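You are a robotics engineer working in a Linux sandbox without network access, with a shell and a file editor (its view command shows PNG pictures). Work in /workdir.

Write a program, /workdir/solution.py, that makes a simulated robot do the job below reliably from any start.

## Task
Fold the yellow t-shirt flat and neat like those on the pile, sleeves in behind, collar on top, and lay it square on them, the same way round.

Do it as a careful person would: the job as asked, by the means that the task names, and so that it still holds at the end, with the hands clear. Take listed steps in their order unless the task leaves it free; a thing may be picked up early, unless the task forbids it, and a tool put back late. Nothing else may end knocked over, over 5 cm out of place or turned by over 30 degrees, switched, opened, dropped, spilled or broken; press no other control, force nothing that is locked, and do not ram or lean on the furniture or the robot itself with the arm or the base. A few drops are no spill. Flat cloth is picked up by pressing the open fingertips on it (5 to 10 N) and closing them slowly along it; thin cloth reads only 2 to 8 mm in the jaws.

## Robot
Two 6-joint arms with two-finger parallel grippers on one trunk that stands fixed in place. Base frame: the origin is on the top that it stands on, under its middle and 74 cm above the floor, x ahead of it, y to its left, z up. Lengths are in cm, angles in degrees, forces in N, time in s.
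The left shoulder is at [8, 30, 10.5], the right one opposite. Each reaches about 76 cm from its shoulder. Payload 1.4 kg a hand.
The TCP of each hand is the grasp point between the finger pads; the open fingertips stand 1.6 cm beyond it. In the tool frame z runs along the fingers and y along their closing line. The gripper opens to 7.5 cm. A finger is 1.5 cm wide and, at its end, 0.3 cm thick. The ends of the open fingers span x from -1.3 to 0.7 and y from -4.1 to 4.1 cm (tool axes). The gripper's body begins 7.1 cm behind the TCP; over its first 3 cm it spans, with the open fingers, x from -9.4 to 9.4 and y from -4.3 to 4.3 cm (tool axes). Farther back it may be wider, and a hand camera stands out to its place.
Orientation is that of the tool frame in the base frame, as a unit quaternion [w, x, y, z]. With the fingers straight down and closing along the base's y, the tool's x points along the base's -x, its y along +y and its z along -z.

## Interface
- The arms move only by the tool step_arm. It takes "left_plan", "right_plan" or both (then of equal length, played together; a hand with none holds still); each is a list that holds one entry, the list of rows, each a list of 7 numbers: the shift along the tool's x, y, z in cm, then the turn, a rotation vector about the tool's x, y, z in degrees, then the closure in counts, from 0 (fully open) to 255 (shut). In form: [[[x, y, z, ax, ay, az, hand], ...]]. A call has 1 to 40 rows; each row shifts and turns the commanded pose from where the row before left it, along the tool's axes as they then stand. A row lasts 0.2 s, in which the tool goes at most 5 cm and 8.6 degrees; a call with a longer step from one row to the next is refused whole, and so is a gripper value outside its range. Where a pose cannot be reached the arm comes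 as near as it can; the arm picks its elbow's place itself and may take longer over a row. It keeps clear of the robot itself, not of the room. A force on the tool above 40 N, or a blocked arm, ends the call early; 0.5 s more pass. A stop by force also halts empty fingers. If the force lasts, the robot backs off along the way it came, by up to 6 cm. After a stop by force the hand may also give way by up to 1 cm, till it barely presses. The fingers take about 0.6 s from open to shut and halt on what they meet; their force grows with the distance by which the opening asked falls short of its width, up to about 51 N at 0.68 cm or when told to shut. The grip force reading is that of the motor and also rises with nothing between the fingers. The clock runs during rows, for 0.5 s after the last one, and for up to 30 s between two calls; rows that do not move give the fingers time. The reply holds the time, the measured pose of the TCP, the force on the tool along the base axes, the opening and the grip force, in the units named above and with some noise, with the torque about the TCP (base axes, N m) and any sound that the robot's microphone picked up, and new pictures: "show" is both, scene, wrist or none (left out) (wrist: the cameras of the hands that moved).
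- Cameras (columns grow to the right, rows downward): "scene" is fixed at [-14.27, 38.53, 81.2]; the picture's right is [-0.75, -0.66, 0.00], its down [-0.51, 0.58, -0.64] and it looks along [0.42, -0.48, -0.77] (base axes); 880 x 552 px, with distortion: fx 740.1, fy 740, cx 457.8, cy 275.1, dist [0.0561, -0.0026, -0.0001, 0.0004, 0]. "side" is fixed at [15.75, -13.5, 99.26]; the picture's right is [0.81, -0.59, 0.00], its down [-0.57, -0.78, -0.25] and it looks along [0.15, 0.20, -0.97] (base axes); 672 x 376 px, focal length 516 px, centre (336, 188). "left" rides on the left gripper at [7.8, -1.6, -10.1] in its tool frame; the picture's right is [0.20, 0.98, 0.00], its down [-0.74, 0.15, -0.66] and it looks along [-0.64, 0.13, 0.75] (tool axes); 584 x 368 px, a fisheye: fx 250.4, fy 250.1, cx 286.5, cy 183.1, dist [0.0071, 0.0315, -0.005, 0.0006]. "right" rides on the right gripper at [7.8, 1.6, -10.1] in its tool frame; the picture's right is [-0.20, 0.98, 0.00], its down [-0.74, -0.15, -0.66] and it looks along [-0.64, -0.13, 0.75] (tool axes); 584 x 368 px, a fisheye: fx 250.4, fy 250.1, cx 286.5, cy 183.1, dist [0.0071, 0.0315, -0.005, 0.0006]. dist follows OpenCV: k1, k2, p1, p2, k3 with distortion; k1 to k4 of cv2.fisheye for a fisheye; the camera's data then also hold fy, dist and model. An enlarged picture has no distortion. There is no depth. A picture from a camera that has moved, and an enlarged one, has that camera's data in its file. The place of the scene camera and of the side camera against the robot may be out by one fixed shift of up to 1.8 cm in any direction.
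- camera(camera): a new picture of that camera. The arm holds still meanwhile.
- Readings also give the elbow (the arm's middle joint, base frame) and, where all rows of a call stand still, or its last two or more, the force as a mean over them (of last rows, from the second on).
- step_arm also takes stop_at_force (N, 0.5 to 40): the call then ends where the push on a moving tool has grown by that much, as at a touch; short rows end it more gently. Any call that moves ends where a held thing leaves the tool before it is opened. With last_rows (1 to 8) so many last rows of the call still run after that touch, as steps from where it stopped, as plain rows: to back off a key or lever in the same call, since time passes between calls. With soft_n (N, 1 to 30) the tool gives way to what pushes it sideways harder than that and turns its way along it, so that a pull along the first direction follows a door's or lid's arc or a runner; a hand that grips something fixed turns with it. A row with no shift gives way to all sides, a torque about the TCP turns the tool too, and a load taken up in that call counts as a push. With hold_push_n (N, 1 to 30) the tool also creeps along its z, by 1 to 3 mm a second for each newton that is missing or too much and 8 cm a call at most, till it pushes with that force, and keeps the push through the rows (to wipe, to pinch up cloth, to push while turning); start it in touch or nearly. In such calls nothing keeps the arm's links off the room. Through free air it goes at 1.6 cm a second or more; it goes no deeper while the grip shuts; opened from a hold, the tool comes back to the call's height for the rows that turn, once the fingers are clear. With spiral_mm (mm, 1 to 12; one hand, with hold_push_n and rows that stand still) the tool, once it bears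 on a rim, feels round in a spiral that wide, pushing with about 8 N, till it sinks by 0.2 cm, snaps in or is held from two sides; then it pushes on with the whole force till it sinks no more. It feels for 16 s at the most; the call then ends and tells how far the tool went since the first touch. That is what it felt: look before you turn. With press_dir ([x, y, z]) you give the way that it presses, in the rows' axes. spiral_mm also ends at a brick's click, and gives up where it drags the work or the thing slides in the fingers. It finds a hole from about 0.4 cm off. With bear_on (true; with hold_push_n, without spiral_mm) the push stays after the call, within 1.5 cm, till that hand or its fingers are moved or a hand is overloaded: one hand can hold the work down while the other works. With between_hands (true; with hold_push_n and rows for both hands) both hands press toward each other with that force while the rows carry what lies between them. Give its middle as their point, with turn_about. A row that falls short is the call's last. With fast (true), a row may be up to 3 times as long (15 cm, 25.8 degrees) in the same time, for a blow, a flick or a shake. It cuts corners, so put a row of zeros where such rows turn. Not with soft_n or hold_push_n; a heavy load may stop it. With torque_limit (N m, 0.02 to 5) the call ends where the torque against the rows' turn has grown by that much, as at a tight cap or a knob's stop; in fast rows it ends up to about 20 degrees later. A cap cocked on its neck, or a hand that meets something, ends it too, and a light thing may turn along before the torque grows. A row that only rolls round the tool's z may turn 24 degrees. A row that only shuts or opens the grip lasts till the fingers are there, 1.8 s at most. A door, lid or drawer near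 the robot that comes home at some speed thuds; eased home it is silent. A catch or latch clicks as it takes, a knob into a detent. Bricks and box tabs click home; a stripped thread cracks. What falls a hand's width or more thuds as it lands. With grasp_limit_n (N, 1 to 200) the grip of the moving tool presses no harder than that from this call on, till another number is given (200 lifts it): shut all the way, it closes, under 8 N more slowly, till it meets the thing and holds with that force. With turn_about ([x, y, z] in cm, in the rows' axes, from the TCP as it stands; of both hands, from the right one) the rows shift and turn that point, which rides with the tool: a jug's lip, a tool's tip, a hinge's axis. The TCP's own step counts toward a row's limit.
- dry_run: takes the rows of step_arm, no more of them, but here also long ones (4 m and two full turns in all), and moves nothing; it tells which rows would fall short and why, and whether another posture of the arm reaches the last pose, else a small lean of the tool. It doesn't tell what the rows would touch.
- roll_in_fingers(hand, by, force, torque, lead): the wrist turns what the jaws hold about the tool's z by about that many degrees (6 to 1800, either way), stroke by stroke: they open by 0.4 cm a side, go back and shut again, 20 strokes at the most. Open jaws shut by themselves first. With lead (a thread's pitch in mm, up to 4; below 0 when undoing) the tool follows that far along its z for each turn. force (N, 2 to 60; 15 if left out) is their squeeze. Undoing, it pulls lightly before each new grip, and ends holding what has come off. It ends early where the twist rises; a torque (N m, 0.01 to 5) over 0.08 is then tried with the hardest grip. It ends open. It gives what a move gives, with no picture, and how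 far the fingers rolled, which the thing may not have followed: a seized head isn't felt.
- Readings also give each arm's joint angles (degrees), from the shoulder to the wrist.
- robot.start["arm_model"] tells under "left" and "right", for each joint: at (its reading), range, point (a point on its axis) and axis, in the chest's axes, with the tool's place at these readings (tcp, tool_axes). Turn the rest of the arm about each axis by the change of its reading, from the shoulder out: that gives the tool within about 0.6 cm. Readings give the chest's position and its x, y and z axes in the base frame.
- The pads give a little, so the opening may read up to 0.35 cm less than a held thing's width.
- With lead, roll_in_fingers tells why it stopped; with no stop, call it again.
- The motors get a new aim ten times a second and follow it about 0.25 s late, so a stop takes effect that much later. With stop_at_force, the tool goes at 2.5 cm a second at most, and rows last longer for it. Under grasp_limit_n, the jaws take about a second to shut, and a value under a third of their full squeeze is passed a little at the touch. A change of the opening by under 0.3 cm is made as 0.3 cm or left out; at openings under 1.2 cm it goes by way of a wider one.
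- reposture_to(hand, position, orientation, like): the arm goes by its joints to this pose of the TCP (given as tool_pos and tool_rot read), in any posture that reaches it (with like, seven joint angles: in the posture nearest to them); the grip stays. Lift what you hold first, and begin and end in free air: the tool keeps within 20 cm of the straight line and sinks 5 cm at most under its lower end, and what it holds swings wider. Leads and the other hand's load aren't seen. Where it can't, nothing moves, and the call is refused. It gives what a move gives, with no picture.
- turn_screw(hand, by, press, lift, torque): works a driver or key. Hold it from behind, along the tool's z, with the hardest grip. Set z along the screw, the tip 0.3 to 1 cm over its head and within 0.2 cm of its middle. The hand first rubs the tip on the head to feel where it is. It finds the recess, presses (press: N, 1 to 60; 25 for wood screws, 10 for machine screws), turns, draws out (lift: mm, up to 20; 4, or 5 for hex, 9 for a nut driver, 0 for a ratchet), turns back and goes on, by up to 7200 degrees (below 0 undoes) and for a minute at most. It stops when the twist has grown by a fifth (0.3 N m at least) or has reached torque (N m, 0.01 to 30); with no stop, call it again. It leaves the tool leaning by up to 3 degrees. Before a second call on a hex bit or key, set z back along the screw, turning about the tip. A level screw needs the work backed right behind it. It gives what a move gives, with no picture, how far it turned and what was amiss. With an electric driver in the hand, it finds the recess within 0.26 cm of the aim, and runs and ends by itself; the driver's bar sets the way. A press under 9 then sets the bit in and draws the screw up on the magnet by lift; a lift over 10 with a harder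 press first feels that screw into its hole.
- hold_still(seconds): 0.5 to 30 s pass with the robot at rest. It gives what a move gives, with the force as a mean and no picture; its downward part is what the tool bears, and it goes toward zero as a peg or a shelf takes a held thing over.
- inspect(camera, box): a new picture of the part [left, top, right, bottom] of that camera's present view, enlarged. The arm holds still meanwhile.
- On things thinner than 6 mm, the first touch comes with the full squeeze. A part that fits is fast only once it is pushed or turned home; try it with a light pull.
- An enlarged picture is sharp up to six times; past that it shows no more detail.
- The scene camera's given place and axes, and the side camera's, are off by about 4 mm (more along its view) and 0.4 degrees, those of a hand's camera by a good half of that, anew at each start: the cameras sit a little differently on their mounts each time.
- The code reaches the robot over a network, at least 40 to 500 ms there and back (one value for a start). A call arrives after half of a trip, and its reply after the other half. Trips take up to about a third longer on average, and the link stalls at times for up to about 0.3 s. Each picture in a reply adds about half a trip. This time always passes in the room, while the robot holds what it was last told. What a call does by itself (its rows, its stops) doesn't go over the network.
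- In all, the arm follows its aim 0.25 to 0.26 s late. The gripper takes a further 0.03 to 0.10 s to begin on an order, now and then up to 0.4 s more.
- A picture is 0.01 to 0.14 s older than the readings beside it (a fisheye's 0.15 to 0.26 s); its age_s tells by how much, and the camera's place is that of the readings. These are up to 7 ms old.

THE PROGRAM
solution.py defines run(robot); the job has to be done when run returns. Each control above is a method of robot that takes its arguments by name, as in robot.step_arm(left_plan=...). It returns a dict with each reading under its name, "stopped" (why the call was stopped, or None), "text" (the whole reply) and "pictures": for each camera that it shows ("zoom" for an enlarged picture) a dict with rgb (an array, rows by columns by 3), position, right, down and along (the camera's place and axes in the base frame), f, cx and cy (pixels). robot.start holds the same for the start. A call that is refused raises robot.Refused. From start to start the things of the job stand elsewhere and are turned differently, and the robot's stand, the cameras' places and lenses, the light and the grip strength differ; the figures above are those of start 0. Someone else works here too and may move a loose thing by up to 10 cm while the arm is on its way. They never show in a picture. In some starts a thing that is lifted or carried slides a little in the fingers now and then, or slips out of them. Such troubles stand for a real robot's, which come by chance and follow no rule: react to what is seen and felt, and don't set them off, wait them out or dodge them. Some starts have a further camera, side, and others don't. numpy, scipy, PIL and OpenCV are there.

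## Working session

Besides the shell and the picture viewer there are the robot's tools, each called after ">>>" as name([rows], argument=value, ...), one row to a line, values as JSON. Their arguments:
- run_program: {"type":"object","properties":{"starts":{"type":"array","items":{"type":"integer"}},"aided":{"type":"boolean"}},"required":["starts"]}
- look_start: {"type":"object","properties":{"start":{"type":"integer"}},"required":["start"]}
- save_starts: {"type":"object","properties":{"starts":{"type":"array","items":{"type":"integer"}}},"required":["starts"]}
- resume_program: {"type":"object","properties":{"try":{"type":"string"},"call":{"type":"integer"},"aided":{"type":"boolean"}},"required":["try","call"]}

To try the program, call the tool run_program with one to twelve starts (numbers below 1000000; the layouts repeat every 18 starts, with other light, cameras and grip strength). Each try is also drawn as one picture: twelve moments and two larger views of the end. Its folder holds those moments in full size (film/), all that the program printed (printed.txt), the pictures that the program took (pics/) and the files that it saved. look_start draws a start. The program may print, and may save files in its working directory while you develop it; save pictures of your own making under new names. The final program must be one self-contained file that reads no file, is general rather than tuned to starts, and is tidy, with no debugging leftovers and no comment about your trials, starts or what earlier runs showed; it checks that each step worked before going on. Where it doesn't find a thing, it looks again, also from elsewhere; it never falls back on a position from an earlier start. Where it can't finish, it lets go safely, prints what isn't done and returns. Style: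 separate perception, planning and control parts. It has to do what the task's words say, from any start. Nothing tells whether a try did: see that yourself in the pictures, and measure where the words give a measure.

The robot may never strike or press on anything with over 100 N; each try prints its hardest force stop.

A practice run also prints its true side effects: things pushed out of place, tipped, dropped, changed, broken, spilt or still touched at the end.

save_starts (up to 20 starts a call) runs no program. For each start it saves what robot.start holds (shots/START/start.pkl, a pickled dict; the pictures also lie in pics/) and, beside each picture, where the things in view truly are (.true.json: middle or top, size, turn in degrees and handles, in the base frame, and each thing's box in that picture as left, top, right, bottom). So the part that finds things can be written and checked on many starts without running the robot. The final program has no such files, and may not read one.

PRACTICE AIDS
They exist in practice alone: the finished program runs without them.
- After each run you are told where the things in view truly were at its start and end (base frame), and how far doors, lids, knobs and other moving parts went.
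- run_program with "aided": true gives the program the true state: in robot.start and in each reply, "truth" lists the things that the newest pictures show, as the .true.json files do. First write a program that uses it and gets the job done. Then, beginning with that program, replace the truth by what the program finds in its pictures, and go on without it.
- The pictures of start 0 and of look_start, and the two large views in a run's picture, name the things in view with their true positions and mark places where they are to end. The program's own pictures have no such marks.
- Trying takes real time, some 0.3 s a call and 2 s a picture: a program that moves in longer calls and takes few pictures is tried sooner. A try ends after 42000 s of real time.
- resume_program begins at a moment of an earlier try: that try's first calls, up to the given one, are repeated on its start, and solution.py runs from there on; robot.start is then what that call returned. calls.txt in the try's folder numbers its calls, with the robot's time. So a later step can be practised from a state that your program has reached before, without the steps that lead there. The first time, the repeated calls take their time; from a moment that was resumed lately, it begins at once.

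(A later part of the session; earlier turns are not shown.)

```bash
cd /workdir && grep -E "STEP|TROUBLE|NOTE|slab" tmp/fake_start8/log.txt | tail -8 | cut -c1-160; (timeout 550 python fake.py 7 heap,up,first,strip,pack,piled 2>&1 | tail -12 > tmp/l.txt & timeout 550 python fake.py 9 heap,up,first,strip,pack,piled 2>&1 | tail -14; wait; cat tmp/l.txt);  grep -E "STEP|TROUBLE|NOTE|slab" tmp/fake_start7/log.txt | tail -8 | cut -c1-160
```

```text
   slab [27.  27.3] 21.4 close 21.5x18.9 tp-0.0 sk-0.1 ov0.2 f0.96 c0.0
NOTE berth [-0.  0.] 0.428470600445678
NOTE packet [np.float64(26.957959786987225), np.float64(27.28784549510064), np.float64(21.436719638809002), np.float64(21.493196140128212), np.float64(18.885306
NOTE z0 -1.4005619578582216
NOTE slide 0.7376719039885412
STEP check_pile 128.4
   slab [18.9 46.6] 21.2 laid [-0.1 -0.5] 0 P34 22.6x18.6 tp0.1 sk0.1 ov0.1 f0.98 c-0.2
NOTE edges [ 0.1 -0.4 -0.1 -0.5] creases 0.0 flaw 0.2
shove left [17. 12. -0.] [15. 16.  0.] -6
shove right [ 18. -15.  -0.] [ 13. -11.  -0.] -6
shove left [25. 16. -0.] [28. 10. -0.] 26
shove right [ 23. -11.  -0.] [ 38. -15.  -1.] 26
shove right [ 31. -13.  -0.] [ 27. -34.  -0.] 80
shove right [ 29. -32.  -0.] [ 22. -32.   0.] -1
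t 119.0 right STAND [  7. -41.  11.] 0.7
t 120.4 right STAND [  3. -41.  11.] 0.6
t 55.6 left STAND [18. 28.  3.] -1.7
t 61.4 right STAND [ 15. -28.   4.] 1.0
t 81.6 right STAND [ 15. -29.   4.] 0.9
Not done: cap.
TROUBLE a hand holds no cloth
STEP open_up 232.8
TROUBLE a hand holds no cloth
STEP open_up 245.2
TROUBLE a hand holds no cloth
STEP open_up 257.6
TROUBLE a hand holds no cloth
STEP open_up 270.0
```

```bash
cd /workdir && grep -v picture tmp/fake_start7/log.txt | awk '/STEP/{n++} n>=2 && n<=7' | cut -c1-170
```

```text
STEP open_up 7.2
== s03 corner None A260 P0 w0 t7 [(array([27.7, 16.4]), 30, np.float64(6.0))]
t=9.0 rows 6 sim 1.8 real 0 
    left aim [ 27.7  16.4   2.5 -59.7   0.   -0.    6. ] err [0. 0. 0.] w 6.0 F [-0.3, -0.2, -0.7]
t=11.4 rows 9 sim 2.4 real 0 
    left aim [ 27.7  16.4   3.  -59.7   0.   -0.    0. ] err [0. 0. 0.] w 0.4 F [-0.3, -0.2, -0.7]
t=16.6 rows 23 sim 5.2 real 0 
    left aim [ 25.8  23.    3.  -19.5   0.    0.    0. ] err [-0. -0.  0.] w 0.4 F [-0.3, -0.2, -0.7]
t=18.4 rows 6 sim 1.8 real 0 
    left aim [ 31.   42.   14.  -10.    0.    0.    4.5] err [-0.  0. -0.] w 4.5 F [-0.3, -0.2, -0.7]
STEP open_up 18.4
== s04 fold 78 A1387 P31 w0 t18 [(array([ 26.2, -20.5]), 202, 4.2), (array([12.6, 12.6]), 202, 4.2)]
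t=20.4 rows 7 sim 2.0 real 0 
    left aim [ 12.6  12.6   2.5 -67.6  -2.9   6.9   4.2] err [-0. -0.  0.] w 4.205882352941177 F [-0.3, -0.2, -0.7]
    right aim [ 26.2 -20.5   2.5 112.4  -0.    0.    4.2] err [ 0. -0.  0.] w 4.205882352941177 F [-0.6, 0.4, -0.7]
t=22.8 rows 9 sim 2.4 real 0 
    left aim [ 12.6  12.6   3.  -67.6  -2.9   6.9   0. ] err [-0.  0.  0.] w 0.4 F [-0.3, -0.2, -0.7]
    right aim [ 26.2 -20.5   3.  112.4  -0.    0.    0. ] err [ 0. -0.  0.] w 0.4 F [-0.6, 0.4, -0.7]
t=25.0 rows 8 sim 2.2 real 0 
    left aim [ 33.   19.4  41.  -90.    0.    0.    0. ] err [-0.  0. -0.] w 0.4 F [-0.3, -0.2, -0.7]
    right aim [ 33.  -19.4  41.   90.    0.    0.    0. ] err [-0. -0. -0.] w 0.4 F [-0.6, 0.4, -0.7]
t=30.4 rows 24 sim 5.4 real 0 
    left aim [ 15.   19.4   1.5 -90.  -15.    0.    0. ] err [-0. -0. -0.] w 0.4 F [-0.3, -0.2, -0.7]
    right aim [ 15.  -19.4   1.5  90.  -15.    0.    0. ] err [-0.  0.  0.] w 0.4 F [-0.6, 0.4, -0.7]
t=33.0 rows 10 sim 2.6 real 0 
    left aim [ 31.   42.   14.  -10.    0.    0.    4.5] err [-0. -0. -0.] w 4.5 F [-0.3, -0.2, -0.7]
    right aim [ 31.  -42.   14.   10.    0.    0.    4.5] err [-0.  0.  0.] w 4.5 F [-0.6, 0.4, -0.7]
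STEP open_up 33.0
== s05 fold 57 A1127 P0 w2 t33 [(array([ 33.6, -18.6]), 180, 4.2), (array([33.7, 17.2]), 180, 4.2)]
t=35.0 rows 7 sim 2.0 real 0 
    left aim [ 33.7  17.2   2.5 -90.1  -0.   -0.    4.2] err [-0. -0. -0.] w 4.205882352941177 F [-0.3, -0.2, -0.7]
    right aim [ 33.6 -18.6   2.5  89.9   0.    0.    4.2] err [-0.  0.  0.] w 4.205882352941177 F [-0.6, 0.4, -0.7]
t=37.4 rows 9 sim 2.4 real 0 
    left aim [ 33.7  17.2   3.  -90.1  -0.   -0.    0. ] err [-0. -0. -0.] w 0.4 F [-0.3, -0.2, -0.7]
    right aim [ 33.6 -18.6   3.   89.9   0.    0.    0. ] err [-0.  0.  0.] w 0.4 F [-0.6, 0.4, -0.7]
t=39.4 rows 7 sim 2.0 real 0 
    left aim [ 33.   19.4  41.  -90.    0.    0.    0. ] err [-0.  0.  0.] w 0.4 F [-0.3, -0.2, -0.7]
    right aim [ 33.  -19.4  41.   90.    0.    0.    0. ] err [-0. -0.  0.] w 0.4 F [-0.6, 0.4, -0.7]
t=44.8 rows 24 sim 5.4 real 0 
    left aim [ 15.   19.4   1.5 -90.  -15.    0.    0. ] err [-0. -0. -0.] w 0.4 F [-0.3, -0.2, -0.7]
    right aim [ 15.  -19.4   1.5  90.  -15.    0.    0. ] err [-0.  0.  0.] w 0.4 F [-0.6, 0.4, -0.7]
t=47.4 rows 10 sim 2.6 real 0 
    left aim [ 31.   42.   14.  -10.    0.    0.    4.5] err [-0. -0. -0.] w 4.5 F [-0.3, -0.2, -0.7]
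    right aim [ 31.  -42.   14.   10.    0.    0.    4.5] err [-0. -0.  0.] w 4.5 F [-0.6, 0.4, -0.7]
STEP open_up 47.4
== s06 corner None A797 P0 w4 t47 [(array([31.9, 18.4]), 46, np.float64(5.0)), (array([ 14.5, -20.9]), 211, np.float64(5.0))]
t=49.4 rows 7 sim 2.0 real 0 
    left aim [ 31.9  18.4   2.5 -44.4   0.   -0.    5. ] err [-0. -0. -0.] w 5.000000000000001 F [-0.3, -0.2, -0.7]
    right aim [ 14.5 -20.9   2.5 120.8   3.8  -6.4   5. ] err [-0.  0.  0.] w 5.000000000000001 F [-0.6, 0.4, -0.7]
t=51.8 rows 9 sim 2.4 real 0 
    left aim [ 31.9  18.4   3.  -44.4   0.   -0.    0. ] err [-0. -0. -0.] w 0.4 F [-0.3, -0.2, -0.7]
    right aim [ 14.5 -20.9   3.  120.8   3.8  -6.4   0. ] err [-0.  0.  0.] w 0.4 F [-0.6, 0.4, -0.7]
t=54.0 rows 8 sim 2.2 real 0 
    left aim [ 33.   23.   41.  -20.5   0.    0.    0. ] err [-0.  0. -0.] w 0.4 F [-0.3, -0.2, -0.7]
    right aim [ 33.  -23.   41.  129.6   0.    0.    0. ] err [-0. -0.  0.] w 0.4 F [-0.6, 0.4, -0.7]
t=54.8 rows 1 sim 0.8 real 0 
    left aim [ 33.   25.5  41.  -20.5   0.    0.    0. ] err [-0.  0. -0.] w 0.4 F [-0.3, -0.2, -0.7]
    right aim [ 33.  -25.5  41.  129.6   0.    0.    0. ] err [-0. -0.  0.] w 0.4 F [-0.6, 0.4, -0.7]
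t=55.6 rows 1 sim 0.8 real 0 
    left aim [ 33.   28.   41.  -20.5   0.    0.    0. ] err [-0.  0. -0.] w 0.4 F [-0.3, -0.2, -0.7]
    right aim [ 33.  -28.   41.  129.6   0.    0.    0. ] err [-0.  0.  0.] w 0.4 F [-0.6, 0.4, -0.7]
t=61.4 rows 26 sim 5.8 real 0 
    left aim [ 16.8  28.    1.5   9.5 -15.   15.    0. ] err [-0. -0.  0.] w 0.4 F [-0.3, -0.2, -0.7]
    right aim [ 16.8 -28.    1.5 129.6 -30.  -15.    0. ] err [-0.  0.  0.] w 0.4 F [-0.6, 0.4, -0.7]
t=64.6 rows 13 sim 3.2 real 0 
    left aim [ 31.   42.   14.  -10.    0.    0.    4.5] err [-0.  0. -0.] w 4.5 F [-0.3, -0.2, -0.7]
    right aim [ 31.  -42.   14.   10.    0.    0.    4.5] err [-0.  0.  0.] w 4.5 F [-0.6, 0.4, -0.7]
STEP open_up 64.6
== s07 corner None A398 P0 w5 t65 [(array([32. , -2.4]), 48, np.float64(5.0)), (array([ 18.4, -23.3]), 81, np.float64(5.0))]
t=66.8 rows 8 sim 2.2 real 0 
    left aim [ 32.   -2.4   2.5 -41.9   0.   -0.    5. ] err [-0. -0.  0.] w 5.000000000000001 F [-0.3, -0.2, -0.7]
    right aim [ 18.4 -23.3   2.5  -9.   -7.4   1.2   5. ] err [-0.  0.  0.] w 5.000000000000001 F [-0.6, 0.4, -0.7]
t=69.2 rows 9 sim 2.4 real 0 
    left aim [ 32.   -2.4   3.  -41.9   0.   -0.    0. ] err [-0. -0.  0.] w 0.4 F [-0.3, -0.2, -0.7]
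    right aim [ 18.4 -23.3   3.   -9.   -7.4   1.2   0. ] err [-0.  0.  0.] w 0.4 F [-0.6, 0.4, -0.7]
t=71.4 rows 8 sim 2.2 real 0 
    left aim [33.  13.9 41.  -8.9  0.   0.   0. ] err [-0.  0.  0.] w 0.4 F [-0.3, -0.2, -0.7]
    right aim [ 33.  -13.9  41.   24.1   0.    0.    0. ] err [-0. -0.  0.] w 0.4 F [-0.6, 0.4, -0.7]
t=72.2 rows 1 sim 0.8 real 0 
    left aim [33.  16.4 41.  -8.9  0.   0.   0. ] err [-0.  0.  0.] w 0.4 F [-0.3, -0.2, -0.7]
    right aim [ 33.  -16.4  41.   24.1   0.    0.    0. ] err [-0. -0.  0.] w 0.4 F [-0.6, 0.4, -0.7]
t=73.0 rows 1 sim 0.8 real 0 
    left aim [33.  18.9 41.  -8.9  0.   0.   0. ] err [-0.  0.  0.] w 0.4 F [-0.3, -0.2, -0.7]
    right aim [ 33.  -18.9  41.   24.1   0.    0.    0. ] err [-0. -0.  0.] w 0.4 F [-0.6, 0.4, -0.7]
t=73.8 rows 1 sim 0.8 real 0 
    left aim [33.  21.4 41.  -8.9  0.   0.   0. ] err [-0.  0.  0.] w 0.4 F [-0.3, -0.2, -0.7]
    right aim [ 33.  -21.4  41.   24.1   0.    0.    0. ] err [-0. -0.  0.] w 0.4 F [-0.6, 0.4, -0.7]
t=74.6 rows 1 sim 0.8 real 0 
    left aim [33.  23.9 41.  -8.9  0.   0.   0. ] err [-0.  0.  0.] w 0.4 F [-0.3, -0.2, -0.7]
    right aim [ 33.  -23.9  41.   24.1   0.    0.    0. ] err [-0. -0.  0.] w 0.4 F [-0.6, 0.4, -0.7]
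t=75.4 rows 1 sim 0.8 real 0 
    left aim [33.  26.4 41.  -8.9  0.   0.   0. ] err [-0.  0.  0.] w 0.4 F [-0.3, -0.2, -0.7]
    right aim [ 33.  -26.4  41.   24.1   0.    0.    0. ] err [-0. -0.  0.] w 0.4 F [-0.6, 0.4, -0.7]
t=76.2 rows 1 sim 0.8 real 0 
    left aim [33.  28.8 41.  -8.9  0.   0.   0. ] err [-0.  0.  0.] w 0.4 F [-0.3, -0.2, -0.7]
    right aim [ 33.  -29.1  41.   24.1   0.    0.    0. ] err [-0. -0.  0.] w 0.4 F [-0.6, 0.4, -0.7]
t=81.6 rows 24 sim 5.4 real 0 
    left aim [ 16.9  28.8   1.5   6.1 -15.   15.    0. ] err [-0. -0.  0.] w 0.4 F [-0.3, -0.2, -0.7]
    right aim [ 17.  -29.1   1.5  39.1 -15.   15.    0. ] err [-0. -0.  0.] w 0.4 F [-0.6, 0.4, -0.7]
t=84.0 rows 9 sim 2.4 real 0 
    left aim [ 31.   42.   14.  -10.    0.    0.    4.5] err [-0. -0. -0.] w 4.5 F [-0.3, -0.2, -0.7]
    right aim [ 31.  -42.   14.   10.    0.    0.    4.5] err [-0. -0.  0.] w 4.5 F [-0.6, 0.4, -0.7]
STEP open_up 84.0
t=87.0 rows 12 sim 3.0 real 0 
    left aim [ 20.7  48.5  36.2 158.7  15.   45.    0. ] err [-0. -0.  0.] w 0.0 F [-0.3, -0.2, -0.7]
t=89.6 rows 10 sim 2.6 real 0 
    left aim [ 31.   42.   14.  -10.    0.    0.    4.5] err [-0. -0.  0.] w 4.5 F [-0.3, -0.2, -0.7]
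    right aim [ 31.  -42.   14.   10.    0.    0.    4.5] err [-0. -0.  0.] w 4.5 F [-0.6, 0.4, -0.7]
== s08 corner None A223 P0 w6 t90 [(array([ 5.2, 47.8]), 155, 6.0)]
t=91.4 rows 6 sim 1.8 real 0 
    left aim [ 5.2 47.8  7.2 65.   0.   0.   6. ] err [-0. -0. -0.] w 6.0 F [-0.3, -0.2, -0.7]
t=93.8 rows 9 sim 2.4 real 0 
    left aim [ 5.2 47.8  7.7 65.   0.   0.   0. ] err [-0. -0.  0.] w 0.0 F [-0.3, -0.2, -0.7]
TROUBLE a hand holds no cloth
t=96.4 rows 10 sim 2.6 real 0 
    left aim [ 31.   42.   14.  -10.    0.    0.    4.5] err [-0. -0.  0.] w 4.5 F [-0.3, -0.2, -0.7]
    right aim [ 31.  -42.   14.   10.    0.    0.    4.5] err [-0. -0.  0.] w 4.5 F [-0.6, 0.4, -0.7]
```

```bash
cd /workdir && ls && cat src/dev.py && wc -l src/*.py solution.py
```

```text
build.py
dev
devlib.py
ed.py
exp
fake.py
log.txt
mont.py
pics
replan.py
rows.py
runs
sh2.sh
shots
show.sh
solution.py
sq.py
src
stages.py
start0
steps.py
tmp
troubles.py
turn.py
zooms.py

import time, os, sys
_log = None
def log(*a):
    global _log
    _log = _log or open("log.txt", "w")
    np.set_printoptions(precision=1, suppress=True, linewidth=200)
    print(*a, file=_log, flush=True)
TRUTH = {}
PILE = {}
CAP, REDO = 260, False
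_p = [0]
def log_picture(camera, reply):
    _p[0] += 1
    log(f"      picture {_p[0]} {camera} t={reply.get('time')}")
def true_pile():
    a = PILE["yaw"] - 90
    return Slab(np.array(PILE["centre"][:2]) - FOLDED_LENGTH / 2 * heading(a), a)
def around(p, r=18):
    c = np.rint(p); return (c[0] - r, c[0] + r, c[1] - r, c[1] + r)
def keep_pile(plan, m):
    text = f"pile {m.score:.0f} {m.fit.mean():.2f}" if hasattr(m, "fit") else "pile"
    if PILE: t = true_pile(); text += f" {t.local(m.place(FOLDED.middle)) - FOLDED.middle} {wrapped(m.angle - t.angle):.1f}"
    keep(plan, None, m if hasattr(m, "fit") else None, also=None if hasattr(m, "fit") else m, text=text, box=around(np.clip(m.place(FOLDED.middle), (-1, -66), (46, 66))))
def keep_laid(plan, outline, slab, ref):
    keep(plan, outline, slab=slab, text=f"laid {ref.local(slab.middle()) - [ref.length / 2, 0]} {wrapped(slab.angle - ref.angle):.0f} P{print_area(outline, slab):.0f}", box=around(ref.middle(), 20), k=4, also=ref)
    local_truth()
def check_cap(job, step, cap=None):
    if step == job.open_up and job.arms.reading["time"] > (CAP if cap is None or REDO else cap): raise Unfinished("cap")
def local_truth():
    if PILE:
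        t = true_pile(); log("   ON PILE", t.local(np.array(TRUTH["own_corners"] + [TRUTH["neck"]])).round(1).tolist(), {k: v for k, v in TRUTH.items() if k not in ("name", "own_corners", "neck", "box")})
def log_truth(r):
    for t in r.get("truth", []):
        if "teal" in t["name"] and (t["centre"], t["yaw"]) != (PILE.get("centre"), PILE.get("yaw")):
            PILE.update(t); log("      truth pile", t["centre"], t["yaw"])
    t = [t for t in r.get("truth", []) if t["name"].startswith("yellow")]
    if t and t[0].get("own_corners") != TRUTH.get("own_corners"):
        TRUTH.update(t[0])
        log("      truth", t[0].get("own_corners"), "neck", t[0].get("neck"), "open", t[0].get("lies_open"), "top", t[0].get("top_z"))
def sketch(plan, outline=None, match=None, grasps=(), text="", box=(2, 54, -36, 36), k=2, truth=None, slab=None, also=None):
    i0, i1 = [int((v - GRID_ORIGIN[0]) / CELL) for v in box[:2]]; j0, j1 = [int((v - GRID_ORIGIN[1]) / CELL) for v in box[2:]]
    im = cv2.resize(plan.rgb[i0:i1 + 1, j0:j1 + 1][::-1, ::-1, ::-1].copy(), None, fx=k, fy=k, interpolation=cv2.INTER_CUBIC)
    px = lambda p: (int(round((box[3] - p[1]) / CELL * k + k / 2)), int(round((box[1] - p[0]) / CELL * k + k / 2)))
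    if outline is not None:
        for p, s in zip(outline.rim[::2], outline.sure[::2]): cv2.circle(im, px(p), 0, (255, 255, 255) if s else (0, 0, 255), -1)
    if match is not None:
        for p, f in zip(match.place((OPEN if len(match.fit) == len(OPEN.points) else FOLDED).points), match.fit): cv2.circle(im, px(p), 2 if f > .5 else 1, (0, 255, 0) if f > .5 else (255, 0, 255), -1)
    if slab is not None:
        cv2.polylines(im, [np.array([px(p) for p in slab.place(np.array([[0, -.5], [1, -.5], [1, .5], [0, .5]]) * [slab.length, slab.width])])], True, (255, 0, 255), 1)
        text += f" {slab.length:.1f}x{slab.width:.1f} tp{slab.taper:.1f} sk{slab.skew:.1f} ov{slab.overhang:.1f} f{slab.fill:.2f} c{slab.collar:.1f}"
        log("   slab", slab.origin, round(float(slab.angle), 1), text)
    if also is not None:
        cv2.polylines(im, [np.array([px(p) for p in also.place(np.array([[0, -.5], [1, -.5], [1, .5], [0, .5]]) * [also.length, also.width])])], True, (0, 255, 0), 1)
    for g in grasps:
        d = heading(g.closing) * g.gap / 2
        cv2.line(im, px(g.point - d), px(g.point + d), (0, 0, 255), 2)
    truth = truth or TRUTH
    if truth.get("own_corners"):
        for n, p in zip("hhssn", truth["own_corners"] + [truth["neck"]]): cv2.putText(im, n, (px(p)[0] - 4, px(p)[1] + 4), 0, .5, (0, 0, 0), 1)
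    cv2.putText(im, text, (4, im.shape[0] - 8), 0, .55, (0, 0, 0), 3); cv2.putText(im, text, (4, im.shape[0] - 8), 0, .55, (255, 255, 255), 1)
    return im
_n = [0]
def keep(plan, outline=None, match=None, grasps=(), text="", **k):
    _n[0] += 1
    cv2.imwrite(f"s{_n[0]:02d}.jpg", sketch(plan, outline, match, grasps, text, **k))
    np.savez_compressed(f"s{_n[0]:02d}.npz", rgb=plan.rgb, seen=plan.seen, truth=np.array(TRUTH["own_corners"] + [TRUTH["neck"]] if TRUTH.get("own_corners") else []))
    log(f"== s{_n[0]:02d}", text, [(g.point, round(float(g.closing)), g.gap) for g in grasps])
def first_step(job): return None
def start_number():
    try: return int(os.getcwd().split("start")[-1].split("_")[0])
    except ValueError: return 0
_s = [0]
def peek(moves, hand, tag):
    im = moves.eyes.view(hand).rgb[..., ::-1].copy(); cv2.putText(im, tag, (6, 360), 0, .7, (0, 0, 255), 2)
    _s[0] += 1; cv2.imwrite(f"h{_s[0]:02d}.jpg", im); log("== h", _s[0], tag, "tip", moves.arms.tip(hand), moves.arms.width(hand))
VARIANT = [(10.5, 4, 20), (10.5, 5, 0), (11.7, 4, 10)][start_number() // 18 % 3]
   254 src/a_model.py
   436 src/b_percept.py
   682 src/c_plan.py
   618 src/d_control.py
    77 src/dev.py
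  2071 solution.py
  4138 total
```

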